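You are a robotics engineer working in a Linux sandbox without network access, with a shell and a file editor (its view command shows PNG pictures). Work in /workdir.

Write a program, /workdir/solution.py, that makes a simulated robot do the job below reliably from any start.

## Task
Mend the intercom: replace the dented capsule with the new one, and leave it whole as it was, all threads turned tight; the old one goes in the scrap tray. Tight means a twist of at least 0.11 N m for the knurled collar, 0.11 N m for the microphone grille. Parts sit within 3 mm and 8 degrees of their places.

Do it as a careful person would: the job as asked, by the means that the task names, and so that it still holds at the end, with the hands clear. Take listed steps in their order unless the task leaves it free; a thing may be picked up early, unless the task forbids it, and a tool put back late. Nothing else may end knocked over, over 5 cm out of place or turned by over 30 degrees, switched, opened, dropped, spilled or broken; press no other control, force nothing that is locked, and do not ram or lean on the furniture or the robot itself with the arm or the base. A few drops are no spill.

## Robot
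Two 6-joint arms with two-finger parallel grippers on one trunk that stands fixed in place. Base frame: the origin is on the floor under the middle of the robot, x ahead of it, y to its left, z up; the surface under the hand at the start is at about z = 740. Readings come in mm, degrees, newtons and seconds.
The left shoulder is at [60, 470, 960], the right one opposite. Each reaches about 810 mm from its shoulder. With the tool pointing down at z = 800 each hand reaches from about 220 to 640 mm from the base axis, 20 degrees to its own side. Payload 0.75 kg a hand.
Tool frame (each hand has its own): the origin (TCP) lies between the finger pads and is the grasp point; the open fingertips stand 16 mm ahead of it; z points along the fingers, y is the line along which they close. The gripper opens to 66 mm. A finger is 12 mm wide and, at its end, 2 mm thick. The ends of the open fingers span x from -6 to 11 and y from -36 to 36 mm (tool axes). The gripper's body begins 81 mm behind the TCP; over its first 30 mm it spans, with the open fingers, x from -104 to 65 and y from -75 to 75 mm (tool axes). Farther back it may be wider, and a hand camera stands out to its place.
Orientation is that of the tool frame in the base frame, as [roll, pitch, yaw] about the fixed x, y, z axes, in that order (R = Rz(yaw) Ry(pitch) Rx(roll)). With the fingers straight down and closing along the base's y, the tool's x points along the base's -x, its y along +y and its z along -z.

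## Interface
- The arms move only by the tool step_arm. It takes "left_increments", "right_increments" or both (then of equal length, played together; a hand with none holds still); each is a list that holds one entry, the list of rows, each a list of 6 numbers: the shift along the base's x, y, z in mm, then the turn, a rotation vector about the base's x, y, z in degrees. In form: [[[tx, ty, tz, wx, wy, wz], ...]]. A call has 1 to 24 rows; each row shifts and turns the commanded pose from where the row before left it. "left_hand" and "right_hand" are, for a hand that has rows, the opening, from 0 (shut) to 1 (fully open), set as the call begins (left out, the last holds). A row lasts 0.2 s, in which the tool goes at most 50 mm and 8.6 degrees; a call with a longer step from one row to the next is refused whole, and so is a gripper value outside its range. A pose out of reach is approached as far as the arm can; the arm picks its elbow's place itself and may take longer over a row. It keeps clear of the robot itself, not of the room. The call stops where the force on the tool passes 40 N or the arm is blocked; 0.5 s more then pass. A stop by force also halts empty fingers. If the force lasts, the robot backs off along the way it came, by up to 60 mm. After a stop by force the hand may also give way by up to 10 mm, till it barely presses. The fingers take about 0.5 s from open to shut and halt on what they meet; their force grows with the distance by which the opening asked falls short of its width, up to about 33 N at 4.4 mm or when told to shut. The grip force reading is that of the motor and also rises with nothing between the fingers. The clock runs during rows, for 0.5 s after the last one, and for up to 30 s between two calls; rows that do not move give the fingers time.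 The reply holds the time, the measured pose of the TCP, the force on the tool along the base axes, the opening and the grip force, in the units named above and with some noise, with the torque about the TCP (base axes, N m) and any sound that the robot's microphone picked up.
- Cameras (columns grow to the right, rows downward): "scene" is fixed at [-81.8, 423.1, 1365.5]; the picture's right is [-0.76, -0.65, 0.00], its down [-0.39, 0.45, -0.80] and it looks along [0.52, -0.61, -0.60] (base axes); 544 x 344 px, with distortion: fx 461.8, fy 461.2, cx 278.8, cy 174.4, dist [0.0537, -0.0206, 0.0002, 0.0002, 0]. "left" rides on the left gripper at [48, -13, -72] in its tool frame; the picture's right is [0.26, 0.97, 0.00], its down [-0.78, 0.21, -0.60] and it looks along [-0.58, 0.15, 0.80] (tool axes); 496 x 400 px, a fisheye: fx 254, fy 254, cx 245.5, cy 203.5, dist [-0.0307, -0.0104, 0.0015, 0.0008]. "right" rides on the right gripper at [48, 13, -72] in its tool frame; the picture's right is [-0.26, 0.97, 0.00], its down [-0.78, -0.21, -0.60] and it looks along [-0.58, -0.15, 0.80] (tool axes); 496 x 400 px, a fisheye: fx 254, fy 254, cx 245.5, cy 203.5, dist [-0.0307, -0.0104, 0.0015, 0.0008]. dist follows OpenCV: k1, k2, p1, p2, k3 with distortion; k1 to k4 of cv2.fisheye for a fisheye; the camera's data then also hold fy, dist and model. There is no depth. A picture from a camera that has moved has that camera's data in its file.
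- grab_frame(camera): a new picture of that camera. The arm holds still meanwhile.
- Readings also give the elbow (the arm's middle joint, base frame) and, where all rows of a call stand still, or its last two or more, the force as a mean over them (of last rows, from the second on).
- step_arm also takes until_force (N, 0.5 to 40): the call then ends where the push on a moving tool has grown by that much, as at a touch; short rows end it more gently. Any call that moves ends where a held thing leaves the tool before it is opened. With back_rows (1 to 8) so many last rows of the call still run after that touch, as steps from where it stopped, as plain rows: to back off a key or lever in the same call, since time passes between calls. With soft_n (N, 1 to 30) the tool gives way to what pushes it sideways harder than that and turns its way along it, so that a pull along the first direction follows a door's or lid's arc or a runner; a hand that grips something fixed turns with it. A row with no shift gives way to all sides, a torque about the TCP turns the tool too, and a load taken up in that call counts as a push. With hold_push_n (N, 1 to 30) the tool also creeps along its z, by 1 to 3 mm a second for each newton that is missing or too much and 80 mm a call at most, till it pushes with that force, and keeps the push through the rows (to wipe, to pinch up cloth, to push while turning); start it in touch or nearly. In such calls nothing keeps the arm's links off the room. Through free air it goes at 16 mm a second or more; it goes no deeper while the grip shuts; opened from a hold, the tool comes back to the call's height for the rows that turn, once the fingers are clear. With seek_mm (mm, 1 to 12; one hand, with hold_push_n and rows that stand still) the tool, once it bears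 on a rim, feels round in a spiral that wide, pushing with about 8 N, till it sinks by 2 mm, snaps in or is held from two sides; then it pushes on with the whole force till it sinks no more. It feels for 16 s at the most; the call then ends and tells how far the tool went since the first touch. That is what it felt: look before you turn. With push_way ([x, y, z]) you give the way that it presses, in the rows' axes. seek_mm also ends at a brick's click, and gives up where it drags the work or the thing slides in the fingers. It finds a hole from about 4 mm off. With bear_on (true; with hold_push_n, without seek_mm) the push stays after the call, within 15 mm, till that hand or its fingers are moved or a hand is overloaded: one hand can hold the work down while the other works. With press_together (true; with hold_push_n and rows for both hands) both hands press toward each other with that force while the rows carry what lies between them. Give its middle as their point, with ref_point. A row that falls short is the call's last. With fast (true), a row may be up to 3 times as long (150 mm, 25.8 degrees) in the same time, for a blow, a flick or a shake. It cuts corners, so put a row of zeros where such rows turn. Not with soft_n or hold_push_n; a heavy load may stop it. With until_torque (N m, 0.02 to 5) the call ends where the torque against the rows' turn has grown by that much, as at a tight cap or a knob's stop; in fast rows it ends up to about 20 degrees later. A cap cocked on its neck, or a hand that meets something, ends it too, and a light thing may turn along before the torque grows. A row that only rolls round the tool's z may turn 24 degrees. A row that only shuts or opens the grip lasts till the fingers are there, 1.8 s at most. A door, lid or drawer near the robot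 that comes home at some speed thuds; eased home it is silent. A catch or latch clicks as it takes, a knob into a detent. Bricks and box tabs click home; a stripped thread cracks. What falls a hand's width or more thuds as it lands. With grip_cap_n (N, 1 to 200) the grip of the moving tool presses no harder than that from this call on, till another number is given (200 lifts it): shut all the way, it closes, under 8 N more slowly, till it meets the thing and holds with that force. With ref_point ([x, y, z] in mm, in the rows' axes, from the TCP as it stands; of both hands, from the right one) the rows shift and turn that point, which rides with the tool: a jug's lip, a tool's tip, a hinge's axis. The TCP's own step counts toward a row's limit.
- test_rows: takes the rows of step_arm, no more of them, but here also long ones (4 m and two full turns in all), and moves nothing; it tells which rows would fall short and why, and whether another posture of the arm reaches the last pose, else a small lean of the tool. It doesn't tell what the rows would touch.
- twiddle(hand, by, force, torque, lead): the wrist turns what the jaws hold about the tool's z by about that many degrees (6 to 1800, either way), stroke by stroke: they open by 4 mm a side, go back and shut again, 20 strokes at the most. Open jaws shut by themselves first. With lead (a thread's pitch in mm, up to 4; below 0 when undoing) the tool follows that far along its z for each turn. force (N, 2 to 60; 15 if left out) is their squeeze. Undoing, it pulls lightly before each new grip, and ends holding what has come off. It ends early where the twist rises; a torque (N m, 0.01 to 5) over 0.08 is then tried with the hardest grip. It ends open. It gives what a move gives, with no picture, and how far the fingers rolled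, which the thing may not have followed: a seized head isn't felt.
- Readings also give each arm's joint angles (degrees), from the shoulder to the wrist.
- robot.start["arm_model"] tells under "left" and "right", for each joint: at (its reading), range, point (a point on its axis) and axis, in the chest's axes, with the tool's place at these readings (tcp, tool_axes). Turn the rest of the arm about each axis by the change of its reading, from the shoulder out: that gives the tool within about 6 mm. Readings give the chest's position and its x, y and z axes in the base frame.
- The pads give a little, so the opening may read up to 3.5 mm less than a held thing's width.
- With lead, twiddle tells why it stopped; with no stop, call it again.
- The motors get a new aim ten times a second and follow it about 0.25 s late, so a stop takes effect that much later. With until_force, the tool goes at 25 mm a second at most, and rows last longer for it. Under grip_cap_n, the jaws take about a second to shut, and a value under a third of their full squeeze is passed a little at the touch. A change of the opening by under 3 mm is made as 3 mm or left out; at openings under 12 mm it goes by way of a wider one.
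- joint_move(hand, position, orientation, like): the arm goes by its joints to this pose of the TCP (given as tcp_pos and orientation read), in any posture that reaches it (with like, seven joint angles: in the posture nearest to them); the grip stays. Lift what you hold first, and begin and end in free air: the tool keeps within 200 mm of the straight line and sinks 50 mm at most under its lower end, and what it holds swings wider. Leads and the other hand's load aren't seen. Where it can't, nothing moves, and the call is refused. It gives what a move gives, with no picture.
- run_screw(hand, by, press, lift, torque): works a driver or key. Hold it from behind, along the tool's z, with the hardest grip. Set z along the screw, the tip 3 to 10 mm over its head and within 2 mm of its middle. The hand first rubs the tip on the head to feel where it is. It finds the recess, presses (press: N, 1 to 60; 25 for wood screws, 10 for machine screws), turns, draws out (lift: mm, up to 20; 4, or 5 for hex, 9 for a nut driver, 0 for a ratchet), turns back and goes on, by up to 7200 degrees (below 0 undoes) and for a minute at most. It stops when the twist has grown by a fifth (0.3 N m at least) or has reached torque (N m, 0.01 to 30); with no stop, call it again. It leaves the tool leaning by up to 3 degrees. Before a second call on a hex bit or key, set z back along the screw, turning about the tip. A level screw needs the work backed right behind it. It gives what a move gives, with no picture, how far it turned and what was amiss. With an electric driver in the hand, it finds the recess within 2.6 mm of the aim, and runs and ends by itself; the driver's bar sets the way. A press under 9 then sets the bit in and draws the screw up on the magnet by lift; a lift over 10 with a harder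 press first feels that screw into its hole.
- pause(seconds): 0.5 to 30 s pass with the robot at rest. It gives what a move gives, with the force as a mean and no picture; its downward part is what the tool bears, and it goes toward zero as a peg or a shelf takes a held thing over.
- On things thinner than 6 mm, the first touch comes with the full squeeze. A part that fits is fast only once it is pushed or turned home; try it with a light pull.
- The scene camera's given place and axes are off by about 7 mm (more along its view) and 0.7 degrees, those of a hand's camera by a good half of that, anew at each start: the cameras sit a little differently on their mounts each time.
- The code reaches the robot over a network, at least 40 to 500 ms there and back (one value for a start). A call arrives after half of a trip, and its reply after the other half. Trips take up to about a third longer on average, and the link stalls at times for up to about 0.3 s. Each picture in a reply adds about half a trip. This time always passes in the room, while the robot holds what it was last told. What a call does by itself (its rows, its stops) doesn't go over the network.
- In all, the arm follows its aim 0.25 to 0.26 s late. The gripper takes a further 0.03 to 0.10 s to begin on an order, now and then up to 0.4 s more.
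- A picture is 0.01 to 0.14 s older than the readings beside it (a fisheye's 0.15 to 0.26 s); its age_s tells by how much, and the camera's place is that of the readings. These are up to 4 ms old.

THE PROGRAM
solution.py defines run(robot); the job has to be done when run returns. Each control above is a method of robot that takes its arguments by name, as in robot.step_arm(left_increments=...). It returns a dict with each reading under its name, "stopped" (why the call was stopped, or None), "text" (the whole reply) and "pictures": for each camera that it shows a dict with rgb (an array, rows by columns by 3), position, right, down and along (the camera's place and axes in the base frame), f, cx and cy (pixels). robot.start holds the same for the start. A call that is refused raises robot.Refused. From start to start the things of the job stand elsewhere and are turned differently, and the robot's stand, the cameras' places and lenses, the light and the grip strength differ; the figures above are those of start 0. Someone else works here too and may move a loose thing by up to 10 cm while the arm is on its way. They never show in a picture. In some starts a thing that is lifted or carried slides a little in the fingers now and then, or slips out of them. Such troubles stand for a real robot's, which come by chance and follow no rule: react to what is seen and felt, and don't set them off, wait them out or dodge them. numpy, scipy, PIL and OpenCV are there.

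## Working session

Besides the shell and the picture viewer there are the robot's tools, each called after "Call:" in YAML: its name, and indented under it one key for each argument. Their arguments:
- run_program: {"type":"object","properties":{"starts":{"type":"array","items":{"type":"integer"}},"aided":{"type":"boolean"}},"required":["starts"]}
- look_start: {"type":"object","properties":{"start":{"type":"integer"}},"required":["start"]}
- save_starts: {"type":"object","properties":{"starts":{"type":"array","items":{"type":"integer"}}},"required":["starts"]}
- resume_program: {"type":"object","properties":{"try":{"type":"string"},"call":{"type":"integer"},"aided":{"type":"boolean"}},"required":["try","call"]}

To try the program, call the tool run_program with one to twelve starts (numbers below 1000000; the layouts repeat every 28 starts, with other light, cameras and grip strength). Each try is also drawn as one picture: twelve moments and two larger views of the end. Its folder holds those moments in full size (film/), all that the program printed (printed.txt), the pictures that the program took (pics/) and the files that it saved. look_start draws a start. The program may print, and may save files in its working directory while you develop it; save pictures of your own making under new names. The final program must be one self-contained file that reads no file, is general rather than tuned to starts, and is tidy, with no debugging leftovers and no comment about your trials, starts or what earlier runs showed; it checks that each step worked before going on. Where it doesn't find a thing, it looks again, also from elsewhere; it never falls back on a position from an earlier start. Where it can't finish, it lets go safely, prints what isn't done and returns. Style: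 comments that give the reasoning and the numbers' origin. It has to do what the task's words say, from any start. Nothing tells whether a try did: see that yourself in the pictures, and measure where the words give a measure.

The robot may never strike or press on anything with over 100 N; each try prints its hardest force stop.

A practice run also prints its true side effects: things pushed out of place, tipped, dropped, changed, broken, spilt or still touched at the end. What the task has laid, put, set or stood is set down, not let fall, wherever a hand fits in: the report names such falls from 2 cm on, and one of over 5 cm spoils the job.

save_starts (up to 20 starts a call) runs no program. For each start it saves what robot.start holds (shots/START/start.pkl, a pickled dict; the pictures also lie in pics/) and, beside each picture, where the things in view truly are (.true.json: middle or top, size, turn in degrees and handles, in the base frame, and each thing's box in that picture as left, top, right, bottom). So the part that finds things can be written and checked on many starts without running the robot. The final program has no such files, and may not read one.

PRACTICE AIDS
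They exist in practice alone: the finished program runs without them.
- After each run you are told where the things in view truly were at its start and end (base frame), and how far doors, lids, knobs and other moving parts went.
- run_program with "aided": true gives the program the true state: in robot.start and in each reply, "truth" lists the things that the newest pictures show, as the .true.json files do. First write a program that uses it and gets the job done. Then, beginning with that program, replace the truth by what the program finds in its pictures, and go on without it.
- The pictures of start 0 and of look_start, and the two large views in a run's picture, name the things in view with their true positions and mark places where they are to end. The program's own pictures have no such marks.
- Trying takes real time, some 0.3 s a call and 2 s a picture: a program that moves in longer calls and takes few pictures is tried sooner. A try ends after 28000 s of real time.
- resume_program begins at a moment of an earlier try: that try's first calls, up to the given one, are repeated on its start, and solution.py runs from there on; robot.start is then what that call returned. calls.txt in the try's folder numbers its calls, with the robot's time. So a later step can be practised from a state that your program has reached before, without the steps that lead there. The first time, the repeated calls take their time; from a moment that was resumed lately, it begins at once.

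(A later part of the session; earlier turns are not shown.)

```bash
cd /workdir && cat dev/p20_shape.py dev/p25_parts.py
```

```text
# ---------------------------------------------------------------- round things

class Shape:
    """A turned body. The profile (radius, height in mm) runs from the foot outward and up.

    marks are further circles that show as a line: creases and changes of colour. mouth is the radius
    of a hole in its foot. paint gives, for each colour, some circles on the surface that have it;
    the first colour is the most telling.
    """

    def __init__(self, profile, marks=(), plain=(), mouth=0., **paint):
        self.profile, self.paint, self.mouth = np.array(profile, float), paint, mouth
        self.marks = np.array([*marks] + [(mouth, 0)] * (mouth > 0), float).reshape(-1, 2)
        self.plain = set(plain)     # corners (2 i) and faces (2 i + 1) whose outline does not show
        self.radius, self.height = self.profile.max(0)
        self.run = np.diff(self.profile, axis=0)        # along each face of the profile, and square to it
        self.out = unit(self.run[:, ::-1] * [1, -1])
        # The section, drawn at 4 px a mm and pared a little, tells what lies inside the body.
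        section = np.zeros((int(4 * self.height) + 5, int(4 * self.radius) + 5), np.uint8)
        cv2.fillPoly(section, [np.round(4 * self.profile + [0, 2]).astype(np.int32)], 1)
        self.section = cv2.erode(section, np.ones((3, 3), np.uint8)) > 0

    def holds(self, points):
        h, w = self.section.shape
        u = np.round(4 * np.hypot(points[..., 0], points[..., 1])).astype(int)
        v = np.round(4 * points[..., 2] + 2).astype(int)
        return self.section[np.clip(v, 0, h - 1), np.minimum(u, w - 1)]

    def facing(self, point):
        """The outward direction of the face nearest to a point (radius, height)."""
        offsets = point - self.profile[:-1]
        share = np.clip((offsets * self.run).sum(1) / (self.run ** 2).sum(1), 0, 1)
        return self.out[np.linalg.norm(offsets - share[:, None] * self.run, axis=1).argmin()]

    def outline(self, eye, spacing):
        """Points and tangents of the lines seen from the eye (own axes), spacing px apart."""
        off, bearing = np.hypot(eye[0], eye[1]) + 1e-9, np.arctan2(eye[1], eye[0])
        run, out, found = self.run, self.out, []

        def step(r, z):
            return spacing * max(np.hypot(off, eye[2] - z), r) / 254

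        def circle(r, z):
            a = np.linspace(0, 2 * np.pi, max(int(2 * np.pi * r / step(r, z)), 12), endpoint=False)
            c, s = np.cos(a + bearing), np.sin(a + bearing)
            return np.cos(a), np.c_[r * c, r * s, np.full(len(a), z)], np.c_[-s, c, 0 * a]

        for i, (r, z) in enumerate(self.profile[:-1]):
            before = i - 1 if i or np.allclose(self.profile[0], self.profile[-1]) else None
            convex = before is not None and run[before, 0] * run[i, 1] - run[before, 1] * run[i, 0] > 0
            if r > 0 and convex and 2 * i not in self.plain:
                cos, points, tangents = circle(r, z)
                faces = [n[0] * (off * cos - r) + n[1] * (eye[2] - z) > 0 for n in (out[before], out[i])]
                rim = faces[0] != faces[1]
                found.append((points[rim], tangents[rim]))
            cos = (r - out[i, 1] * (eye[2] - z) / out[i, 0]) / off if out[i, 0] > 0.05 else 2
            if abs(cos) < 1 and 2 * i + 1 not in self.plain:
                count = int(norm(run[i]) * 0.6 / step(r, z)) + 1
                rz = self.profile[i] + run[i] * (np.arange(count)[:, None] + 0.5) / count
                for a in (bearing + np.arccos(cos), bearing - np.arccos(cos)):
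                    lift = np.array([[np.cos(a), np.sin(a), 0], [0, 0, 1]])
                    found.append((rz @ lift, np.tile(unit(run[i]) @ lift, (count, 1))))
        found += [circle(r, z)[1:] for r, z in self.marks] + [(np.zeros((0, 3)),) * 2]
        return np.concatenate([f[0] for f in found]), np.concatenate([f[1] for f in found])


class Body:
    """Shapes stacked on one axis, as (shape, height), with the place of the foot and the axis."""

    def __init__(self, stack, foot, axis=UP):
        self.stack = [(stack, 0.)] if isinstance(stack, Shape) else list(stack)
        self.foot, self.axis = np.array(foot, float), unit(axis)
        self.profile = np.concatenate([shape.profile + [0, z] for shape, z in self.stack])
        self.radius, self.height = self.profile.max(0)
        self.middle = self.at(self.height / 2)

    def at(self, height):
        return self.foot + self.axis * height

    def moved(self, R, t):
        return Body(self.stack, R @ self.foot + t, R @ self.axis)

    def axes(self):
        return np.array(across(self.axis) + (self.axis,))

    def lowest(self):
        """The height of its lowest point."""
        return self.foot[2] + (self.profile @ [-norm(self.axis[:2]), self.axis[2]]).min()

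    def hides(self, points, eye):
        """Which of the points have this body between them and the eye."""
        axes = self.axes()
        points, eye = (points - self.foot) @ axes.T, (eye - self.foot) @ axes.T
        reach = np.r_[np.arange(0.8, 12, 0.8), np.arange(12, 150, 2.5)]
        way = points[:, None] + unit(eye - points)[:, None] * reach[None, :, None]
        return np.any([shape.holds(way - UP * z).any(1) for shape, z in self.stack], 0)

    def visible(self, view, points, others):
        seen = view.shows(view.project(points))
        for body in (self,) + tuple(others):
            seen[seen] = ~body.hides(points[seen], view.t)
        return seen

    def coat(self, view, others=()):
        """Its visible patches of paint, as (colour, points). Faces that are seen edge on, or that glare, are left out."""
        a = np.linspace(0, 2 * np.pi, 16, endpoint=False)
        circle, patches = np.c_[np.cos(a), np.sin(a)] @ self.axes()[:2], []
        for shape, base in self.stack:
            for colour, circles in shape.paint.items():
                points = np.concatenate([self.at(base + z) + r * circle for r, z in circles])
                normals = np.concatenate([r * circle + z * self.axis for r, z in map(shape.facing, circles)])
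                glare = view.sample(view.project(points))[:, 1] > 240
                points = points[((unit(view.t - points) * normals).sum(1) > 0.2) & ~glare]
                patches.append((colour, points[self.visible(view, points, others)]))
        return [(colour, points) for colour, points in patches if len(points) > 2]

    def outline(self, view, others=(), spacing=2.5):
        """The visible lines: points, their pixels, and their normals in the picture."""
        axes = self.axes()
        eye = axes @ (view.t - self.foot)
        found = [shape.outline(eye - UP * z, spacing) for shape, z in self.stack]
        points = np.concatenate([f[0] + UP * z for f, (_, z) in zip(found, self.stack)]) @ axes + self.foot
        tangents = np.concatenate([f[1] for f in found]) @ axes
        seen = self.visible(view, points, others)
        points, pixels = points[seen], view.project(points[seen])
        return points, pixels, unit(view.project(points + 0.1 * tangents[seen]) - pixels)[:, ::-1] * [1, -1]


def painted(view, coat, move=lambda points: points):
    """How well the picture has the colours of a coat, from 0 to 1."""
    shares = [view.sample(view.project(move(points)), view.likeness(colour)).mean(-1) for colour, points in coat]
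    return np.average(shares, 0, [len(points) ** 0.5 for _, points in coat]) if shares else 0.


def fit(view, body, shift=10., tilt=3., others=(), reaches=(5, 3, 2, 1.5)):
    """Moves the body till its outline lies on the edges in the picture.

    shift (mm) and tilt (degrees, about each axis) tell how far it may be from where it is given;
    each is one number or three. The answer carries `support`, the share of its outline that met an
    edge, and `match`, the geometric mean of that and of how well the colours agree.
    """
    prior = 1 / np.r_[shift * np.ones(3), tilt * np.ones(3)] ** 2
    total, now, support = np.zeros(6), Body(body.stack, body.foot, body.axis), 0.
    for reach in reaches:
        points, pixels, normals = now.outline(view, others)
        if len(points) < 15:
            support = 0.
            break
        gap, contrast = view.edges(pixels, normals, reach)
        moves = list(np.eye(3)) + [np.cross(a, points - now.middle) * np.pi / 180 for a in np.eye(3)]
        A = np.stack([((view.project(points + 0.05 * m) - pixels) * normals).sum(1) / 0.05 for m in moves], 1)
        weight, change = np.clip((contrast - 0.025) / 0.15, 0, 1), np.zeros(6)
        for scale in np.geomspace(0.6 * reach, 0.25 * reach, 6):
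            # Neighbouring points share their errors, so each counts as good to about 1 px only.
            w = weight / (1 + ((gap - A @ change) / scale) ** 2) ** 2
            change = np.linalg.solve(A.T @ (A * w[:, None]) + np.diag(prior), A.T @ (w * gap) - prior * total)
        total += change
        axis = turn(change[3:]) @ now.axis
        now = Body(body.stack, now.middle + change[:3] - axis * body.height / 2, axis)
        support = float(np.mean((np.abs(gap - A @ change) < 0.7) & (weight > 0.1)))
    now.support, now.match = support, float(np.sqrt(support * painted(view, now.coat(view, others))))
    return now


def slide(view, body, spans, others=(), keep=3):
    """Tries the body at all sums of some shifts, each given as (step, steps to either side).

    Gives the best few that lie apart, as (score, body).
    """
    points, _, normals = body.outline(view, others, 4)
    if len(points) < 8:
        return [(0., body)]
    points, normals = (a[::len(points) // 120 + 1] for a in (points, normals))
    counts = np.stack(np.meshgrid(*[np.arange(-n, n + 1) for _, n in spans]), -1).reshape(-1, 1, len(spans))
    shifts = counts @ np.array([step for step, _ in spans], float)
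    pixels = view.project(points + shifts)
    score = view.response(pixels, normals).mean(1) + 0.5 * painted(view, body.coat(view, others), shifts.__add__)
    best = []
    for _ in range(keep):
        i = score.argmax()
        best.append((score[i], Body(body.stack, body.foot + shifts[i, 0], body.axis)))
        score[np.linalg.norm(pixels[:, ::8] - pixels[i, ::8], axis=2).mean(1) < 3] = -1
    return best


def search(view, body, radius, depth=0., shift=10., tilt=3., others=(), plane=UP):
    """Like fit, for a body that may be radius mm away in a plane (given by its normal) and depth mm along the sight.

    The depth should be short, since a rim that is near looks much like a wider one farther off.
    """
    sight = body.middle - view.t
    pace = 1.3 * norm(sight) / view.f[0]
    spans = [(pace * a, int(np.ceil(radius / pace))) for a in across(plane)]
    spans.append((0.03 * sight, int(np.ceil(depth / (0.03 * norm(sight))))))
    tries = [fit(view, b, shift, tilt, others, (3, 2, 1.5)) for _, b in slide(view, body, spans, others)]
    return max(tries, key=lambda b: b.support + b.match)


def gaping(view, body):
    """The contrast round the mouth of a body that seems to stand on its head: over 0.1 if it does, else 0."""
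    a = np.linspace(0, 2 * np.pi, 32, endpoint=False)
    circle = np.c_[np.cos(a), np.sin(a)] @ body.axes()[:2] * body.stack[0][0].mouth
    pixels = view.project(body.foot + circle)
    contrast = view.edges(pixels, unit(view.project(body.foot + 1.01 * circle) - pixels), 1.5, 1)[1]
    return float(np.percentile(contrast, 35))


def resting(stack, table):
    """The ways in which a body can rest on the table: upright, on its head, and on its side. A ring only lies flat."""
    def laid(axis):
        return Body(stack, UP * (table - Body(stack, 0 * UP, axis).lowest()), axis)

    if laid(UP).height < laid(UP).radius / 2:
        return [laid(UP)]
    side = min((turn([0, t, 0]) @ UP for t in range(80, 110)), key=lambda axis: laid(axis).middle[2])
    return [laid(axis) for axis in [UP, -UP] + [turn(UP * yaw) @ side for yaw in range(0, 360, 20)]]


def find(view, stack, table, allowed, others=(), high=6.):
    """Looks for a body on the table, or so high over it, starting from the patches of its colours; best fit first."""
    poses, tries, seeds = resting(stack, table), [], []
    size = view.f[0] * poses[0].radius / (view.t[2] - table)        # px, roughly
    for colour in list(poses[0].stack[0][0].paint)[:2]:
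        patch = cv2.GaussianBlur(view.likeness(colour), (0, 0), 0.3 * size)
        rows, columns = np.nonzero((patch == ndimage.maximum_filter(patch, int(2 * size))) & (patch > 0.08))
        pixels = np.c_[columns, rows][np.argsort(-patch[rows, columns])]
        pixels = pixels[view.rays(pixels)[:, 2] < -0.5]
        seeds += [pixel for pixel in pixels if allowed(view.on_plane(pixel, poses[0].middle))][:4]
    for pixel in seeds:
        for pose in poses:
            body = pose.moved(np.eye(3), view.on_plane(pixel, pose.middle) - pose.middle)
            pace = 2 * norm(body.middle - view.t) / view.f[0]
            steps = int(0.6 * max(body.radius, body.height) / pace) + 1
            tries += slide(view, body, [(pace * a, steps) for a in np.eye(3)[:2]], others, 1)
    tries.sort(key=lambda t: -t[0])
    found = [search(view, body, 3, 8, 10, (2, 2, 10), others)
             for way in (1, 0, -1) for _, body in [t for t in tries if round(t[1].axis[2]) == way][:3]]
    for body in found:
        gap = body.lowest() - table
        body.match -= 0.015 * max(-gap - 8, gap - high, 0)      # it must not float
        # Head and foot have much the same outline. A mouth tells them apart; else upright is likelier.
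        if body.axis[2] < -0.5:
            body.match += -0.05 if not body.stack[0][0].mouth else 0.2 if gaping(view, body) > 0.05 else -0.2
    return sorted(found, key=lambda body: -body.match)


# ---------------------------------------------------------------- the parts

class Part(Shape):
    """A shape that gets handled.

    seat: the height of its foot over the stand's foot; entry: the same where the close fit begins.
    thread: by how much a threaded part rests higher before it is screwed down.
    grip: where the pads take it, over its own foot.
    x: where its axis lies across the pads, in tool axes; what gets turned must lie on the tool's axis.
    force, shut: the squeeze in N and the opening asked; the foam and the rubber go out of round in a harder grip.
    """

    def __init__(self, name, *shape, seat, entry, grip, x, thread=0., force=200., shut=0., **paint):
        super().__init__(*shape, **paint)
        self.name, self.seat, self.entry, self.thread = name, seat, entry, thread
        self.grip, self.x, self.force, self.shut = grip, x, force, shut
        self.opening = min(2 * self.radius + 17, 66.)
        # Let go at a little over half the lean that would topple it, it rocks back onto its foot.
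        self.slant = min(0.55 * heading([self.height / 2, self.profile[1, 0]]), 25)


# Profiles measured in hand-camera pictures from many sides (radius, height in mm).
STAND = Shape([(0, 0), (55.7, 0.6), (56, 9.1), (24.7, 15.7), (18.8, 21.7), (24.6, 54.3), (24.6, 62), (0, 62)],
              [(23.9, 19.6), (56, 9.1)], range(7, 13), blue=[(52, 10), (42, 12.2), (32, 14.3)])
BOSS = Shape([(0, 0), (20.5, 0), (21.1, 4.6), (19, 6), (0, 6)], (), (2, 5, 6))
SOCKET = Shape([(0, 0), (14, 0), (13.7, 7.1), (8.2, 7.1), (8.2, 1), (0, 1)], [(8.2, 7.15)], (2, 6))
BARE = [(STAND, 0), (BOSS, 62), (SOCKET, 68)]
OLD = Part('dented capsule',
           [(0, 0), (7.7, 0), (7.7, 7), (13.1, 7), (13, 8.1), (10.2, 8.6), (9.8, 30.2), (0, 30.2)], [(9.2, 30.3)],
           seat=69, entry=76, grip=21.5, x=4, brown=[(10.1, 17), (10, 25), (6, 30.2)], black=[(7.7, 3), (4, 0)])
NEW = Part('new capsule',
           [(0, 0), (7.9, 0), (7.9, 7), (13.1, 7), (12.8, 8), (10.2, 8.6), (10.2, 28.9), (7.5, 31), (0, 31)],
           [(7.2, 31), (10.3, 19.4), (10.2, 23.9)], seat=69, entry=76, grip=17, x=3,
           yellow=[(4, 31)], black=[(7.9, 3), (4, 0)], blue=[(10.2, 21.6)], brass=[(11.7, 8.3), (11, 7)])
RING = Part('shock ring', [(10.4, 0), (13.5, 0), (13.4, 5.5), (10.4, 5.7), (10.4, 0)],
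            seat=78, entry=100, grip=6.5, x=4, shut=22.5, orange=[(13.5, 2.7), (12, 5.6), (12, 0)])
COLLAR = Part('knurled collar', [(14, 0), (17.9, 0), (17.8, 18.3), (10.4, 19.4), (10.4, 16), (14, 16), (14, 0)], (), (0, 10),
              seat=68, entry=85, grip=9, x=0, thread=2.3,
              brass=[(17.9, 6), (17.9, 13), (15.5, 18.7), (12.5, 19.1), (16, 0)])
FILTER = Part('pop filter', [(0, 0), (17.2, 0), (16.9, 16.2), (14, 21.1), (0, 21.6)],
              mouth=10.6, seat=88, entry=100, grip=11, x=3, force=10., shut=31.,
              yellow=[(17.1, 8), (11, 21.3), (5, 21.5), (14, 0)])
GRILLE = Part('grille', [(0, 0), (25.1, 0), (25.1, 47.3), (22.5, 54.5), (0, 57)], [(22.3, 54.7), (25.1, 0)], (2, 7),
              mouth=21.6, seat=62, entry=68, grip=27, x=0, thread=2.3,
              steel=[(25.1, 10), (25.1, 25), (25.1, 40), (18, 55), (9, 56), (23.3, 0)])
STACKING = [(OLD, NEW), (RING,), (COLLAR,), (FILTER,), (GRILLE,)]       # as the leaflet shows it
```

```bash
cd /workdir && cat dev/p30_arm.py dev/p40_scene.py
```

```text
# ---------------------------------------------------------------- the arms

JOINTS = [0, 1, 3, 4, 5, 6]     # the third of the seven readings is no joint
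ROLL = 160.                     # the last joint's range, less a margin of 15 degrees
OPEN = 66.                      # mm between the open pads
TOOL = 200.                     # from the wrist to the TCP
REACH = 585.                    # from the shoulder to the wrist; at 606 mm the elbow is straight and has no control
# N m for each degree that a joint trails its aim, found by pressing on the table.
STIFF = np.array([0.75, 4.6, 4.0, 0.18, 0.65, 0.18])
SAG = np.array([0.4, 1.5, 1.2, 1., 1., 0.5])    # by so many degrees each joint's sag changes with posture and load


class Trouble(Exception):
    """A step did not work; the text tells what is amiss."""


class Lost(Trouble):
    """A thing is not where it should be."""

    def __init__(self, shape):
        super().__init__(f'the {getattr(shape, "name", "microphone")} is not where it was')
        self.shape = shape


def row_between(start, goal):
    """The row of step_arm that leads from one pose to another."""
    return np.r_[goal[0] - start[0], turn_of(goal[1] @ start[1].T)]


class Arm:
    """One arm. Poses are (position, axes) as read, with the axes corrected by `lean`.

    Each joint trails its aim by a sag, plus or minus a slack that depends on the way it last
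    went. Both are measured here and added to the aim, so that short moves run straight.
    """

    def __init__(self, robot, hand):
        self.robot, self.hand, self.model = robot, hand, robot.start['arm_model'][hand]
        self.mount, self.tilt = Mount(hand), np.zeros(3)
        self.shoulder = np.array(self.model['point'][1]) + robot.start['chest position']
        self.slack = np.array([0.1, 0.6, 0.35, 0.1, 0.2, 0.15])     # degrees, till measure_slack has run
        self.sag, self.way = np.zeros(6), np.zeros(6)
        self.usual = self.sag, self.slack
        self.aim, self.heard = None, ''
        self.read(robot.start)

    def read(self, reply):
        self.reply = reply
        self.heard += ' '.join(line for line in reply.get('text', '').splitlines() if line.startswith('heard'))
        value = {key[len(self.hand) + 1:]: reply[key] for key in reply if key.startswith(self.hand + '_')}
        self.p = np.array(value['tcp_pos'], float)
        self.R_read = Rotation.from_euler('xyz', value['orientation'], degrees=True).as_matrix()
        self.q = self.joints_for(self.p, self.R_read, np.array(value['joint angles'], float)[JOINTS])
        self.width = float(value['gripper_width'])
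        self.force = np.array(value.get('mean force', value['ft_force']), float)
        self.torque = np.array(value['torque'], float)

    def bearing(self, p):
        return heading(p - self.shoulder)

    def lean(self, p):
        """How the tool truly leans from its reading. That stems from the joints, so it swings with the arm."""
        return turn(turn(UP * self.bearing(p)) @ self.tilt)

    @property
    def R(self):
        return self.lean(self.p) @ self.R_read

    def chain(self, q):
        """The tool's position and axes at these joint angles, and the joints' points and axes."""
        R, t = np.eye(3), np.array(self.robot.start['chest position'], float)
        points, axes = [], []
        for j, reading in zip(JOINTS, q):
            point, axis = np.array(self.model['point'][j]), unit(self.model['axis'][j])
            points.append(R @ point + t)
            axes.append(R @ axis)
            step = turn(axis * (reading - self.model['at'][j]))
            R, t = R @ step, t + R @ (point - step @ point)
        tool = Rotation.from_matrix(np.transpose(self.model['tool_axes'])).as_matrix()
        return R @ self.model['tcp'] + t, R @ tool, np.array(points), np.array(axes)

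    def joints_for(self, p, R, q):
        """The joint angles nearest to q that give this pose as read (Newton's method)."""
        for _ in range(25):
            at, axes_now, points, axes = self.chain(q)
            miss = np.r_[p - at, turn_of(R @ axes_now.T)]
            if np.abs(miss).max() < 1e-3:
                break
            jacobian = np.c_[np.radians(np.cross(axes, at - points)), axes].T
            step = np.linalg.solve(jacobian.T @ jacobian + 1e-4 * np.eye(6), jacobian.T @ miss)
            q = q + step * min(1, 25 / np.abs(step).max())
        return q

    def sync(self):
        """A joint move sets the commanded pose outright, so that it is known from then on."""
        for _ in range(3):
            p, R = self.chain(self.q + self.sag)[:2]
            p, orientation = p.round(1), Rotation.from_matrix(R).as_euler('xyz', degrees=True).round(1)
            self.read(self.robot.joint_move(hand=self.hand, position=p.tolist(), orientation=orientation.tolist(),
                                            like=np.insert(self.q, 2, 0).tolist()))
            self.aim, self.way = (p, Rotation.from_euler('xyz', orientation, degrees=True).as_matrix()), np.zeros(6)
            if not self.reply['stopped']:
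                return

    def wake(self):
        self.mount.calibrate([(self.robot.start['pictures'][self.hand], OPEN)])
        self.sync()
        self.grip(OPEN)

    def rest(self):
        """Goes from free air to a place in front of its shoulder, out of the other arm's way."""
        self.go(flat(self.p) + UP * max(self.p[2], self.shoulder[2]))
        self.go(self.shoulder * [1, 0.9, 1] + [200, 0, 110], DOWN)

    def send(self, goals, **options):
        """Leads the commanded pose through these poses, a row for each; tells if it was stopped.

        The robot takes rows to 0.1 mm and 0.01 degrees, so each makes up for the rounding of the last.
        """
        rows, aims = [], [self.aim]
        for goal in goals:
            row = row_between(aims[-1], goal)
            limit = 23 if norm(row[:3]) < 0.5 and norm(np.cross(row[3:], goal[1][:, 2])) < 0.05 else 8.4
            for parts in range(int(max(norm(row[:3]) / 48, norm(row[3:]) / limit)) + 1, 0, -1):
                row = row_between(aims[-1], goal) / parts
                shift, spin = row[:3].round(1), row[3:].round(2)
                rows.append([*shift.tolist(), *spin.tolist()])
                aims.append((aims[-1][0] + shift, turn(spin) @ aims[-1][1]))
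        for first in range(0, len(rows), 24):
            some = rows[first:first + 24]
            self.read(self.robot.step_arm(**{self.hand + '_increments': [some]}, **options))
            self.aim = aims[first + len(some)]
            if self.reply['stopped'] or 'out of reach' in self.reply['text']:
                self.sync()
                return True
        return False

    def path(self, p, R, pace, spin=8., ease=True):
        """Joint angles along the straight way to a pose, at most pace mm and spin degrees a row.

        The last joint turns on its own, the way round that keeps it in its range.
        """
        goal = self.lean(p).T @ R
        shift, tip = p - self.p, turn_of(swing(self.R_read[:, 2], goal[:, 2]))

        def along(shares):
            path = [self.q]
            for s in shares:
                path.append(self.joints_for(self.p + s * shift, turn(s * tip) @ self.R_read, path[-1]))

        end = along([0.25, 0.5, 0.75, 1])[-1, 5] + turn_of(self.R_read.T @ turn(-tip) @ goal)[2]
        end = np.clip(wrap(end), -ROLL - 8, ROLL + 8)
        count = max(norm(shift) / pace, (norm(tip) + abs(end - self.q[5])) / spin, 0.1)
        count = int(np.ceil(count * (1.3 if ease else 1)))
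        shares = np.arange(1, count + 1) / count
        if ease:
            # Slowing down at the end lets the joints catch up, so that the miss shows the sag.
            shares = shares + 0.9 * shares ** 2 * (1 - shares)
        path = along(shares)
        path[1:, 5] = self.q[5] + shares * (end - self.q[5])
        return path

    def drawn_in(self, p, R):
        """The place nearest to p, and at its height, at which the elbow stays bent."""
        out = p - TOOL * R[:, 2] - self.shoulder
        return p - unit(flat(out)) * max(norm(flat(out)) - np.sqrt((REACH + 10) ** 2 - out[2] ** 2), 0)

    def reaches(self, p, R):
        """Whether this pose leaves the joints room for their slack, and keeps the arm off the robot."""
        path = self.path(p, R, 250, 45, ease=False)
        q = path[-1]
        # The wrist keeps 25 degrees from being straight, where its joints would spin.
        if not (25 < q[4] < 118 and abs(q[3]) < 110 and abs(q[5]) < ROLL + 7 and q[1] < self.model['range'][1][1] - 4):
            return False
        poses = [self.aim] + [self.chain(q)[:2] for q in path[1:]]
        rows = [row_between(*pair).tolist() for pair in zip(poses, poses[1:])]
        # The answer lists the rows that would fall short, then gives the reason in brackets.
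        return f' {len(rows)} (' not in self.robot.test_rows(**{self.hand + '_increments': [rows]})['text']

    def follow(self, path, learn=1., relax=True, **options):
        """Runs the joints along a path; a row of its own first takes up the slack.

        learn is the share of the miss that is put down to sag. relax ends with the aim in the
        middle of the slack, since a joint that is left at its edge creeps on.
        """
        aims, turned = [], path[0]
        for q in path[1:]:
            back = (np.abs(q - turned) > 0.03) & (np.sign(q - turned) != self.way)
            self.way = np.where(back, np.sign(q - turned), self.way)
            if back.any() and not aims:
                aims.append(turned + self.sag + self.slack * self.way)
            turned = np.where(np.sign(q - turned) == self.way, q, turned)
            aims.append(turned + self.sag + self.slack * self.way)
        way = self.way
        if relax:
            aims += [aims[-1], turned + self.sag]
            self.way = np.zeros(6)
        stopped = self.send([self.chain(q)[:2] for q in aims], **options)
        if not stopped:
            miss = learn * np.abs(way) * (turned - self.q)
            # After a long way the sag is new; after a short one, only the lead for that direction was off.
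            change = np.maximum(miss * way / 2, -self.slack) * (np.abs(path[-1] - path[0]).max() < 4)
            sag, slack = self.usual
            # The bounds keep a miss that stems from touching something from being learnt.
            self.sag = np.clip(self.sag + miss - change * way, sag - SAG, sag + SAG)
            self.slack = np.clip(self.slack + change, 0.5 * slack - 0.05, 1.5 * slack + 0.1).clip(0)
        return stopped

    def go(self, p, R=None, pace=35., spin=7.5, **options):
        if self.follow(self.path(np.asarray(p, float), self.R if R is None else R, pace, spin), **options):
            raise Trouble('the arm was stopped on its way')

    def settle(self, p, R, within=0.5, tip=0 * UP):
        """Goes to a pose in free air, so that a point (tool axes) is right within so many mm, or twice that in z.

        Each joint that moves stops about 0.15 degrees off, by chance. So the last of the miss is
        trimmed away with one joint for each direction, and only with those that are still off.
        """
        force = self.force
        for _ in range(3):
            if norm(self.force - force) > 18 or norm(p - self.p) < 2 and norm(turn_of(R @ self.R.T) * [1, 1, 0.3]) < 0.7:
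                break
            self.go(p, R, pace=6, learn=0.6)
        for attempt in range(14):
            at = self.p + self.R @ tip
            _, _, points, axes = self.chain(self.q)
            moves = np.radians(np.cross(axes, at - points))
            # Waist, shoulder and wrist; where the wrist swings the same way as the waist, the forearm's roll instead.
            trim = max([0, 1, 4], [0, 1, 3], key=lambda joints: abs(np.linalg.det(moves[joints])))
            moves = moves[trim]
            step = np.linalg.solve(moves.T, p + R @ tip - at)
            off = np.abs(step) * np.linalg.norm(moves, axis=1) > within * (0.8 + 0.04 * attempt) * np.array([1, 2, 1])
            if not off.any():
                break
            step[off] = np.linalg.lstsq((moves[off] * [1, 1, 1 if off[1] else 0]).T, p + R @ tip - at, rcond=None)[0]
            # In free air the force reading changes by less than 10 N.
            if norm(p + R @ tip - at) > 10 or norm(self.force - force) > 18 or self.follow(
                    [self.q, self.q + np.eye(6)[trim].T @ np.clip(step * off, -1, 1)], learn=0.5):
                raise Trouble('the arm does not get to its place')

    def measure_slack(self):
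        """Swings all joints by 2.5 degrees to and fro, well beyond their slack."""
        start, misses = self.q, []
        signs = np.array([1, -1, -1, 1, 1, 1])
        for way in (signs, -signs) * 3:
            goal = start + 1.25 * way
            self.follow(np.linspace(self.q, goal, 7), learn=0.)
            misses.append(goal - self.q)
        to, fro = np.mean(misses[0::2], 0), np.mean(misses[1::2], 0)
        self.slack = np.clip(self.slack + signs * (to - fro) / 2, 0.02, 2)
        self.sag = self.sag + (to + fro) / 2
        self.usual = self.sag, self.slack

    def feel(self, goal, R, step=1.5):
        """Goes toward the goal step by step till it meets something, and tells if it did.

        Friction makes the robot's own force stop fire in free air, so a touch is told instead by
        the tool falling behind by 2.2 mm, or the force rising by 3.5 N over what it was on the way.
        """
        way, q, lags, forces = unit(goal - self.p), self.q, [], []
        for p in np.linspace(self.p, goal, int(norm(goal - self.p) / step) + 2)[1:]:
            q, before = self.joints_for(p, self.lean(p).T @ R, q), q
            stopped = self.follow(np.linspace(before, q, 3), learn=0., relax=False)
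            lags.append((p - self.p) @ way)
            forces.append(-self.force @ way)
            if stopped or lags[-1] > 2.2 + np.clip(np.median(lags[:-2] or [0.5]), -1, 1.5) or (
                    len(forces) > 3 and forces[-1] > np.median(forces[1:-1]) + 3.5):
                return True
        return False

    def push(self, force, start=None):
        """Pushes straight up (N; down if below 0) from the pose as read at the start; tells if stopped.

        A lower aim alone would push aside as well, since the joints differ in stiffness. The
        height and the roll are taken as they are now, so that the force lasts where the work yields.
        """
        p, R = start or (self.p, self.R_read)
        q = np.r_[self.joints_for(flat(p) + UP * self.p[2], R, self.q)[:5], self.q[5]]
        at, _, points, axes = self.chain(q)
        lead = np.cross(axes, at - points)[:, 2] * force / 1000 / STIFF
        self.way = np.zeros(6)
        return self.send([self.chain(q + self.sag + lead + self.slack * np.clip(lead / 0.1, -1, 1))[:2]] * 3)

    def relax(self):
        self.push(0)

    def roll(self, degrees):
        """Turns the last joint alone, which keeps the tool's place and any push."""
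        p, R = self.aim
        return self.send([(p, R @ turn(UP * a)) for a in np.linspace(0, degrees, int(abs(degrees) / 20) + 2)[1:]])

    def stir(self, radius):
        """Leads the aim twice round a level circle, rolling to and fro so that friction can't hold it."""
        p, R = self.aim
        return self.send([(p + radius * min(1, i / 4, (24 - i) / 2) * turn(30 * i * UP) @ X,
                           R @ turn(-15 * np.sin(np.pi * i / 6) * UP)) for i in range(1, 25)])

    def rock(self, vector, pivot):
        """Turns the aim by a rotation vector about a point."""
        (p, R), count = self.aim, int(norm(vector) / 2) + 1
        steps = [turn(vector * (i + 1) / count) for i in range(count)]
        return self.send([(pivot + step @ (p - pivot), step @ R) for step in steps])

    def grip(self, width, force=200.):
        """Opens to this width, or shuts (0) with at most this force."""
        self.send([self.aim], **{self.hand + '_hand': min(width / OPEN, 1.)}, grip_cap_n=force)

    def look(self):
        """A picture from the hand. It is up to 0.26 s old, but each call ends with half a second of rest."""
        picture = self.robot.grab_frame(camera=self.hand)['pictures'][self.hand]
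        given, view = View(picture), self.mount.view(picture, self.width)
        R = given.R @ self.mount.nominal.T
        view.read = R, given.t - R @ (MOUNT_AT * [1, self.mount.side, 1])
        return self.placed(view)

    def placed(self, view):
        """Puts the camera where the reading that came with its picture, and the lean, have it."""
        view.tool = R, p = self.lean(view.read[1]) @ view.read[0], view.read[1]
        view.R, view.t = R @ self.mount.R, R @ self.mount.t + p
        return view


# ---------------------------------------------------------------- the table

CELL = 5.       # mm; the grid covers all of the table that the right hand can reach
GRID = np.stack(np.meshgrid(np.arange(50, 750, CELL), np.arange(-800, 400, CELL), [0.], indexing='ij'), -1)[:, :, 0]
SLOPE, HALF, DEEP = np.radians(54), 210., 195.      # the leaflet's lean, half its width and its depth


def from_above(view, image, z):
    """A picture laid on the grid at height z, and the cells that it shows from steeper than 30 degrees."""
    points = GRID + UP * z
    pixels = view.project(points)
    shown = view.shows(pixels) & (unit(view.t - points)[..., 2] > 0.5)
    return view.sample(pixels, image.astype(np.float32)) * shown, shown


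def find_slab(views, colour, size, z):
    """A flat oblong of one colour: the share of it that was seen, its middle and its turn."""
    maps = [from_above(view, view.likeness(colour), z) for view in views]
    votes = sum(np.minimum(4 * like, 2) - shown for like, shown in maps) / np.maximum(sum(m[1] for m in maps), 1)
    offsets = np.stack(np.meshgrid(*[CELL * np.arange(-22, 23)] * 2, [0.], indexing='ij'), -1)[:, :, 0]
    best = (-1, None, 0)
    for yaw in range(0, 180, 6):
        out = (np.abs(offsets @ turn(UP * yaw))[..., :2] - np.array(size) / 2).max(2)
        inside, around = np.clip(0.5 - out / CELL, 0, 1), (out > 5) * (out < 20) * 1.
        # The colour must end at the oblong's edges, which rules out larger things.
        score = (cv2.filter2D(votes, -1, inside) - cv2.filter2D(np.maximum(votes, 0), -1, around)) / inside.sum()
        best = max(best, (score.max(), GRID.reshape(-1, 3)[score.argmax()] + UP * z, yaw), key=lambda b: b[0])
    return best


def find_mic(view, stack, table):
    """Tries the whole microphone at each large blue patch. The leaflet's drawings of it fit far worse."""
    labels, count = ndimage.label(cv2.GaussianBlur(view.likeness('blue'), (0, 0), 1.5) > 0.4)
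    found = []
    for label in range(1, count + 1):
        pixels = np.argwhere(labels == label)[:, ::-1]
        if len(pixels) > 600 and view.rays(pixels)[:, 2].max() < -0.4:
            points = view.on_plane(pixels, UP * (table + 12))
            middle = flat(points.min(0) + points.max(0)) / 2
            found.append(search(view, Body(stack, middle + UP * table), 25, 20, tilt=2))
    return found


def button_bearing(view, foot):
    """Where the red button lies on the stand, as a bearing from the axis; None if it is hidden."""
    a = np.radians(np.arange(0, 360, 1.5))
    points = foot + np.stack([np.c_[r * np.cos(a), r * np.sin(a), 0 * a + 13] for r in np.arange(32, 50, 2.)])
    pixels = view.project(points)
    u, v, _ = np.moveaxis(view.sample(pixels, view.tint), 2, 0)
    red = ((u > 0.45) & (v > -0.3 * u) & view.shows(pixels)).mean(0)
    if red.sum() < 3:
        return None
    return heading([red @ np.cos(a), red @ np.sin(a)])


def find_leaflet(views, mic):
    """The middle of the leaflet's foot, and its turn. The pictures show mat round its face, but none through it."""
    heights = (0, 25, 50)
    maps = [np.any([from_above(view, view.mat(), mic[2] + z) for view in views], 0) for z in heights]
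    offsets = np.stack(np.meshgrid(*[CELL * np.arange(-54, 55)] * 2, [0.], indexing='ij'), -1)[:, :, 0]
    best = (-np.inf, None, 0)
    for yaw in range(-80, 81, 2):
        back, side, _ = np.moveaxis(offsets @ turn(UP * yaw), 2, 0)
        score = -1e3 * (np.linalg.norm(flat(GRID - mic), axis=2) > 400)
        for z, (free, shown) in zip(heights, maps):
            depth, out = back - z / np.tan(SLOPE), np.abs(side) - HALF
            # The band lies on both sides of the foot and of the two ends, and counts the other way outside.
            band = (depth > (-5 if z else -25)) * (depth < 30) * (out < 40) * np.clip(np.maximum(-depth, out) / CELL, -1, 1)
            score = score + cv2.filter2D(2. * free - shown, -1, band, borderType=cv2.BORDER_CONSTANT)
        best = max(best, (score.max(), GRID.reshape(-1, 3)[score.argmax()] + UP * mic[2], yaw), key=lambda b: b[0])
    return best[1:]


class Table:
    """What the survey pictures show: the free mat and the leaflet, the only tall thing near the work."""

    def __init__(self, views, mic):
        self.z = mic[2]
        self.free = ndimage.binary_closing(np.any([from_above(view, view.mat(), self.z)[0] for view in views], 0))
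        self.room = CELL * ndimage.distance_transform_edt(self.free)
        self.mat = ndimage.binary_closing(self.free, iterations=14)     # also under the things on it
        self.leaflet = find_leaflet(views, mic)

    def at(self, grid, points):
        index = np.clip(np.round((points - GRID[0, 0])[..., :2] / CELL).astype(int), 0, np.array(grid.shape) - 1)
        return grid[index[..., 0], index[..., 1]]

    def off_leaflet(self, points):
        """How far these points are from the leaflet, whose ends are known to 15 mm only; below 0 inside it."""
        back, side, z = np.moveaxis((points - self.leaflet[0]) @ turn(UP * self.leaflet[1]), -1, 0)
        return np.max([z * np.cos(SLOPE) - back * np.sin(SLOPE), np.abs(side) - HALF - 15, back - DEEP - 15], 0)
```

```bash
cd /workdir && cat dev/p15_mount.py dev/dbg.py dev/go.py tools/mk.py tools/sink.py tools/lg.sh tools/sm.py tools/ed.py
```

```text
# ---------------------------------------------------------------- the hand cameras

# The right camera's nominal place and axes in the tool frame; the left one is its mirror image.
MOUNT_AT = np.array([48.3, 12.9, -72.])
MOUNT_AXES = np.array([[-0.2559, -0.7758, -0.5768], [0.9667, -0.2052, -0.1528], [0.0002, -0.5967, 0.8025]])
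# Three straight edges of each finger (back, end, pad) as the hand's own camera sees them, measured
# in its pictures: two points each, in tool axes, y counted outward from the pad. The finger on the
# camera's side comes first.
FINGER_EDGES = np.array([
    [[[8.16, 2.04, 15.11], [15.07, 17.0, -19.51]],
     [[6.75, -0.04, 15.93], [1.69, -0.14, 15.64]],
     [[-2.47, 0.06, 13.91], [-22.38, 5.5, -40.67]]],
    [[[8.14, 2.3, 14.75], [15.21, 16.83, -19.69]],
     [[6.77, -0.01, 15.9], [1.71, -0.12, 15.67]],
     [[-2.51, 0.12, 13.83], [-22.6, 5.9, -40.62]]]])


class Mount:
    """Where a hand's camera truly sits on its gripper; its own fingers serve as the gauge."""

    def __init__(self, hand):
        self.side = 1 if hand == 'right' else -1
        self.nominal = np.diag([1, self.side, 1]) @ Rotation.from_matrix(MOUNT_AXES).as_matrix() @ np.diag([self.side, 1, 1])
        self.R, self.t, self.grey = self.nominal, MOUNT_AT * [1, self.side, 1], 0.

    def fingers(self, width):
        """The ends of the six finger edges at this opening."""
        ends = FINGER_EDGES.copy()
        ends[..., 1] = (ends[..., 1] + width / 2) * np.array([1, -1])[:, None, None] * self.side
        return ends

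    def finger_lines(self, view, width):
        points, tangents = [], []
        for finger, ends in zip((self.side, -self.side), self.fingers(width)):
            for (a, b), count in zip(ends, (25, 6, 40)):
                points.append(a + (b - a) * np.linspace(0, 1, count)[:, None])
                tangents.append(np.tile(finger * unit(b - a), (count, 1)))
        points = np.concatenate(points)
        pixels = view.project(points)
        normals = unit(view.project(points + 0.1 * np.concatenate(tangents)) - pixels)[:, ::-1] * [1, -1]
        inward = np.tile(np.repeat([-1, 1, 1], (25, 6, 40)), 2)
        return points, pixels, normals * inward[:, None]

    def calibrate(self, shots):
        """Fits the mount to (picture, opening) pairs; gives the share of the edges that was met."""
        start = MOUNT_AT * [1, self.side, 1]
        views = [(View(picture, self.nominal, start), width) for picture, width in shots]
        view, width = views[0]
        tints = view.tint[~view.hidden]     # the brighter half of the picture is nearly all mat
        self.grey = np.median(tints[tints[:, 2] > np.median(tints[:, 2])], 0)
        points, _, normals = (a[::2] for a in self.finger_lines(view, width))
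        grid = np.stack(np.meshgrid(np.arange(-12., 13), np.arange(-12., 13), np.arange(-12., 13, 2)), -1).reshape(-1, 3)
        pixels, light = view.project(points - grid[:, None]), np.log(view.smooth.mean(2) + 10)
        darker = view.sample(pixels - 2.5 * normals, light) - view.sample(pixels + 2.5 * normals, light)
        error = np.r_[grid[np.clip(darker, -0.5, 0.5).mean(1).argmax()], 0, 0, 0]
        prior = 1 / np.r_[4, 4, 4, 0.3, 0.3, 0.3] ** 2      # the mounts' stated scatter, mm and degrees
        for reach in (5, 3, 2, 2):
            rows, gaps, weights = [], [], []
            for view, width in views:
                view.R, view.t = turn(error[3:]) @ self.nominal, start + error[:3]
                points, pixels, normals = self.finger_lines(view, width)
                gap, contrast = view.edges(pixels, normals, reach, -1)
                moves = list(np.eye(3)) + [np.cross(a, points - view.t) * np.pi / 180 for a in np.eye(3)]
                rows.append(np.stack([((view.project(points - 0.05 * m) - pixels) * normals).sum(1) / 0.05
                                      for m in moves], 1))
                gaps.append(gap)
                weights.append((contrast > 0.25) & view.shows(pixels))
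            A, gap, weight = np.concatenate(rows), np.concatenate(gaps), np.concatenate(weights)
            change = np.zeros(6)
            for scale in np.geomspace(0.5 * reach, 0.15 * reach, 5):
                w = 0.5 * weight / (1 + ((gap - A @ change) / scale) ** 2)
                change = np.linalg.solve(A.T @ (A * w[:, None]) + np.diag(prior), A.T @ (w * gap) - prior * error)
            error = error + change
        self.R, self.t = turn(error[3:]) @ self.nominal, start + error[:3]
        return float(np.mean(weight & (np.abs(gap - A @ change) < 0.6)))

    def view(self, picture, width):
        """The picture in tool axes, with the fingers blanked out."""
        view = View(picture, self.R, self.t, self.grey)
        mask = np.zeros(view.hidden.shape, np.uint8)
        for finger, (back, end, pad) in zip((self.side, -self.side), self.fingers(width)):
            y = finger * width / 2
            corners = np.array([[10, y, 16], end[1], pad[0], pad[1] + 0.55 * (pad[1] - pad[0]),
                                [20, y + finger * 60, -70], [36, y + finger * 30, -45], back[1], back[0]])
            rim = np.concatenate([np.linspace(a, b, 8) for a, b in zip(corners, np.roll(corners, -1, 0))])
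            cv2.fillPoly(mask, [np.round(view.project(rim)).astype(np.int32)], 1)
        view.hidden = view.hidden | (cv2.dilate(mask, np.ones((5, 5), np.uint8)) > 0)
        return view



import pickle, sys, traceback, io
np.set_printoptions(precision=1,suppress=True,linewidth=200)
LOG=open('log.txt','w')
def log(*a): print(*a,file=LOG,flush=True)
SHAPES={k:v for k,v in globals().items() if isinstance(v,Shape)}
class Spy:
    def __init__(s,r): s.r=r; s.start=r.start; s.Refused=r.Refused; s.truth=r.start.get('truth'); s.n=0; s.t=0; s.T={}
    def __getattr__(s,k):
        f=getattr(s.r,k)
        def g(**a):
            o=f(**a); s.n+=1; s.t=o.get('time',s.t)
            if k=='grab_frame':
                s.truth=o.get('truth',s.truth); s.T.update({t['name']:t for t in s.truth or [] if 'centre' in t})
            ex=[l for l in o.get('text','').split('\n') if not l.startswith(('left_','right_','chest','time','stops so far')) and 'joints allow' not in l]
            if ex and k!='test_rows' and (k!='grab_frame' or any('heard' in l for l in ex)): log('   >>',s.n,k,' | '.join(ex)[:200])
            return o
        return g
class P(pickle.Pickler):
    def persistent_id(s,o):
        if isinstance(o,Spy): return 'robot'
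        if isinstance(o,Shape): return [k for k,v in SHAPES.items() if v is o][0]
        if isinstance(o,type) and o.__name__ in('View','Body','Table','Arm','Mount','Job'): return o.__name__
class U(pickle.Unpickler):
    def persistent_load(s,k): return s.robot if k=='robot' else globals()[k]
def tr(robot,*names):
    return ' '.join(f"[{t['name'][:7]} {' '.join(str(int(c)) for c in t['centre'])} y{t.get('yaw') or 0:.0f} t{t.get('tilt')}]" for t in robot.truth or [] if 'centre' in t and any(n in t['name'] for n in names))
def wrapm(cls,name,after):
    f=getattr(cls,name)
    def g(s,*a,**k):
        r=f(s,*a,**k); after(s,r,*a,**k); return r
    setattr(cls,name,g)
def _look(a,v):
    d={k:x for k,x in v.__dict__.items() if k not in('smooth','tint','maps')}; d['rgb']=d['rgb'].astype('uint8'); d.update(truth=a.robot.truth,width=a.width,q=a.q,mount=(a.mount.R,a.mount.t),grey=a.mount.grey,tilt=a.tilt)
    pickle.dump(d,open(f'{a.robot.n}.view','wb'))
wrapm(Arm,'look',_look)
def nm(b): return '+'.join(getattr(s,'name','mic')[:6] for s,_ in (b.stack[:1] if b.stack[0][0] is STAND else b.stack))
def tl(b): return turn_of(swing(UP,b.axis))[:2]
_see=Hand.see
def see(s,view,body,radius,tilt=.5):
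    global MATCH
    m,MATCH=MATCH,-1
    try: r=_see(s,view,body,radius,tilt)
    finally: MATCH=m
    log(f'  {s.arm.robot.n} see',nm(body),r.foot,'d',r.at(r.height-10)-body.at(r.height-10),'tilt',tl(r),f'{r.support:.2f} {r.match:.2f}')
    if r.match<MATCH-0.08*(radius<7) and r.support<0.9: raise Lost(body.stack[0][0])
    return r
Hand.see=see
wrapm(Hand,'check_held',lambda s,r,v:log(f'  {s.arm.robot.n} held',nm(s.held),s.held.foot,f'{s.held_lean():.1f} w',s.arm.width,' '.join(f'<{b.foot-s.note[2].foot} {np.degrees(np.arctan2(-b.axis[0],-b.axis[2])):.0f} {b.support:.2f} {b.match:.2f}>' for b in s.note[:2]),tr(s.arm.robot,s.held.stack[0][0].name)))
wrapm(Hand,'shut',lambda s,r,*a:log(f'  {s.arm.robot.n} shut',nm(s.held),s.held.foot,'w',s.arm.width,'p',s.arm.p,'q',s.arm.q[3:]))
wrapm(Hand,'choose',lambda s,r,o,*a,**k:log(f'  choose of {len(o)} cost {[x[0] for x in o if x[1][0] is r[0]][0]:.0f}+{s.crowding(*r,*a):.0f}',r[0],f'yaw {heading(r[1][:,1])-90:.0f} lean {np.degrees(np.arcsin(r[1][2,0])):.0f} side {np.degrees(np.arcsin(r[1][2,1])):.0f}'))
_settle=Arm.settle
def settle(a,p,R,*x,**k):
    f=a.force
    try: _settle(a,p,R,*x,**k)
    except Trouble: log(f'  {a.robot.n} settle failed',p,a.p,'F',f,a.force,'q',a.q); raise
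Arm.settle=settle
wrapm(Hand,'inspect',lambda s,r,st,p:log(f'  {s.arm.robot.n} inspect',nm(Body(st,UP)),p,'->',*([r.middle,f'tilt {angle(r.axis,UP):.0f} gap {r.lowest()-s.table.z:.0f} {r.match:.2f}'] if r else ['none']),tr(s.arm.robot,Body(st,UP).stack[0][0].name)))
wrapm(Hand,'locate',lambda s,r,p,*a:log(f'  {s.arm.robot.n} located',p.name,s.loose[p].middle,tl(s.loose[p]),f'{s.loose[p].match:.2f}',tr(s.arm.robot,p.name)))
wrapm(Hand,'let_go',lambda s,r,*a:log(f'  {s.arm.robot.n} let go',nm(r),r.foot,tl(r)))
def _sa(s,k,v):
    if k=='note' and isinstance(v[0],float): log(f'  {s.arm.robot.n} lift',np.array(v[:2]),f'{v[2]:.2f}')
    if k=='note' and isinstance(v[0],str): log(f'  {s.arm.robot.n}',*[np.round(x,2) if not isinstance(x,str) else x for x in v])
    object.__setattr__(s,k,v)
Job.__setattr__=_sa
_feel=Arm.feel
def feel(a,goal,R,step=1.5):
    p0=a.p; f=a.follow; rec=[]
    def fo(path,**k):
        r=f(path,**k); d=a.p-a.chain(path[-1])[0]; rec.append(f'{d[2]:.1f}/{a.force[2]:.0f}'); a.lat=d[:2]; return r
    a.follow=fo
    try: r=_feel(a,goal,R,step)
    finally: del a.follow
    log(f'  {a.robot.n} feel',r,f'{p0[2]:.1f}->{a.p[2]:.1f} of {goal[2]:.1f}',' '.join(rec[-9:]),'lat',a.lat); return r
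Arm.feel=feel
wrapm(Arm,'push',lambda a,r,f,*x:f and log(f'  {a.robot.n} push',f,r,a.p,'F',a.force))
wrapm(Job,'lower_on',lambda s,r,p,*a:log(f'  lowered {r} sag',np.round(s.arm.sag-s.arm.usual[0],2).tolist(),np.round(s.arm.slack-s.arm.usual[1],2).tolist()))
TW=[]
wrapm(Job,'twist',lambda s,r,c:TW.append(f'{r*100:.0f}'+('*' if c>1 else '')))
wrapm(Job,'unscrew',lambda s,r,p:(log('  twist',' '.join(TW)),TW.clear()))
wrapm(Job,'tighten',lambda s,r,p:(log('  twist',len(TW),' '.join(TW)),TW.clear()))
wrapm(Job,'measure_arm',lambda s,r:log('  arm',s.arm.hand,s.arm.tilt,np.round(s.arm.slack,2).tolist(),s.foot))
wrapm(Job,'survey',lambda s,r:log('  tilt',s.arm.tilt,'slack',np.round(s.arm.slack,2).tolist(),'foot',s.foot,'tray',s.tray,'home',s.home[1]))
_print=print
def print(*a,**k):
    if 'file' not in k: log('!!',ROBOT[0].n,*a); a=(ROBOT[0].n,)+a
    _print(*a,**k)
ROBOT=[None]
def fill(job):
    a=job.arm; a.__dict__.setdefault('usual',(a.sag,a.slack))
    for k,v in Job(a.robot).__dict__.items(): job.__dict__.setdefault(k,v)
def drive(robot,state=None,until=99):
    robot=ROBOT[0]=Spy(robot); first=0
    if state:
        u=U(open(state,'rb')); u.robot=robot; job,first,robot.n,keep=u.load(); robot.start.update(keep); fill(job)
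    else: job=Job(robot)
    for k,(name,step) in list(enumerate(job.steps()))[first:until]:
        job.arm.reply={'text':''}
        P(open(f'step{k}_{robot.n}.pkl','wb')).dump((job,k,robot.n,{'arm_model':robot.start['arm_model']}))
        log(f'== {k} {name} call {robot.n} t {robot.t:.0f}',tr(robot,'intercom mic'))
        try: job.attempt(step) if hasattr(job,'attempt') else step()
        except Exception as e:
            log(traceback.format_exc()[-600:], TW); print('FAILED',k,name,repr(e)); job.arm.look(); return job
    job.arm.look(); log('== end',robot.n,robot.t,tr(robot,'')); print('done',robot.n,round(robot.t)); return job
def run(robot): drive(robot)
import sys,glob
s=''.join(open(f).read() for f in sorted(glob.glob('/workdir/dev/p[0-9][0-9]_*.py')))
for f in sys.argv[1:]: s+='\n'+open('/workdir/dev/'+f+'.py').read()
compile(s,'s','exec'); open('/workdir/solution.py','w').write(s)
import re,glob,sys,numpy as np
for d in sorted(glob.glob(f'/workdir/runs/{sys.argv[1]}_*')):
    L=open(d+'/log.txt').read(); o=[]
    for b in L.split('\n== ')[1:]:
        if b.split()[0] in('9','11','3','5'):
            s=re.findall(r'shut \w+ \[ *(\S+) +(\S+) +(\S+?) *\] w \S+ p \[ *(\S+) +(\S+) +(\S+?) *\].*\n(?:.*push.*\n|.*>>.*\n)*.*let go \w+ \[ *(\S+) +(\S+) +(\S+?) *\]',b)
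            s=np.array(s,float).reshape(-1,9)
            o.append(b.split()[0]+': '+' '.join(f'{r[5]-r[2]-r[8]:.1f}/{np.hypot(r[3]-r[6],r[4]-r[7]):.0f}' for r in s))
    print(d[-11:],' | '.join(o))
#!/bin/bash
# lg.sh RUN START [from-step] [to-step]
awk -v a=${3:-0} -v b=${4:-99} '/^== /{k=$2} (k>=a&&k<=b)||k=="end"' /workdir/runs/$1_start$2/log.txt | sed -E 's/\[ +/[/g; s/ +\]/]/g; s/  +/ /g; s/\. /.0 /g' | cut -c1-${W:-170}
import sys,glob,re,os,pickle,numpy as np
for d in sorted(glob.glob(f'/workdir/runs/{sys.argv[1]}_start*'),key=lambda d:int(d.split('start')[1])):
    L=open(d+'/log.txt').read(); n=int(d.split('start')[1]); out=[]
    def T(line):
        return {m[0].strip():(np.array([float(x) for x in m[1:4]]),float(m[4]),m[5]) for m in re.findall(r'\[(.{7}) (-?\d+) (-?\d+) (-?\d+) y(-?\d+) t(\w+)\]',line)}
    heads=[l for l in L.split('\n') if l.startswith('== ')]; e=T(heads[-1]) if 'end' in heads[-1] else {}
    if 'dented' in e and 'scrap t' in e:
        a=np.radians(e['scrap t'][1]); v=e['dented'][0]-e['scrap t'][0]; out.append(f"tray {v[0]*np.cos(a)+v[1]*np.sin(a):.0f},{-v[0]*np.sin(a)+v[1]*np.cos(a):.0f} z{e['dented'][0][2]:.0f}")
    out.append('lift '+' '.join(f'{float(a)-float(b):.0f}' for a,b in re.findall(r'lift \[ *(\S+) +(\S+?) *\]',L)))
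    sh=[' '.join(('~' if k[1]=='t' else '')+f'{float(v):.0f}' for k,v in re.findall(r'(short|stirred) (-?[\d.]+)\n',b+'\n')) for b in L.split('\n== ')]; out.append('short '+'|'.join(s for s in sh if s))
    out.append('sit '+' '.join(f"{m[0][0]}{float(m[1]):.0f}/{m[2][1:]}" for m in re.findall(r'sit (\w+)[\w ]* \[.* (\S+?) *\] \S+ (\S+)',L)))
    out.append('tw '+' '.join(f"{m[0]}:{m[1].split()[-1]}" for m in re.findall(r'twist (\d+) (.*)',L)))
    out.append('snap '+' '.join(re.findall(r'heard: snap\n.*push -(\d+)',L)))
    print(n,'; '.join(out))
    for l in L.split('\n'):
        if (l.startswith('!!') and ' done ' not in l) or ('>>' in l and not re.search('heard: (pop|snap)$',l)): print('     ',l.strip()[:130])
class Ed:
    def __init__(s,name):
        import glob; s.f=glob.glob(f'/workdir/dev/{name}*.py')[0]; s.s=open(s.f).read()
    def sub(s,a,b):
        assert s.s.count(a)==1,(s.s.count(a),a); s.s=s.s.replace(a,b); s.save(); return s
    def between(s,a,b,new):
        i=s.s.index(a); j=s.s.index(b,i) if b else len(s.s); s.s=s.s[:i]+new+s.s[j:]; s.save(); return s
    def save(s): open(s.f,'w').write(s.s)
```

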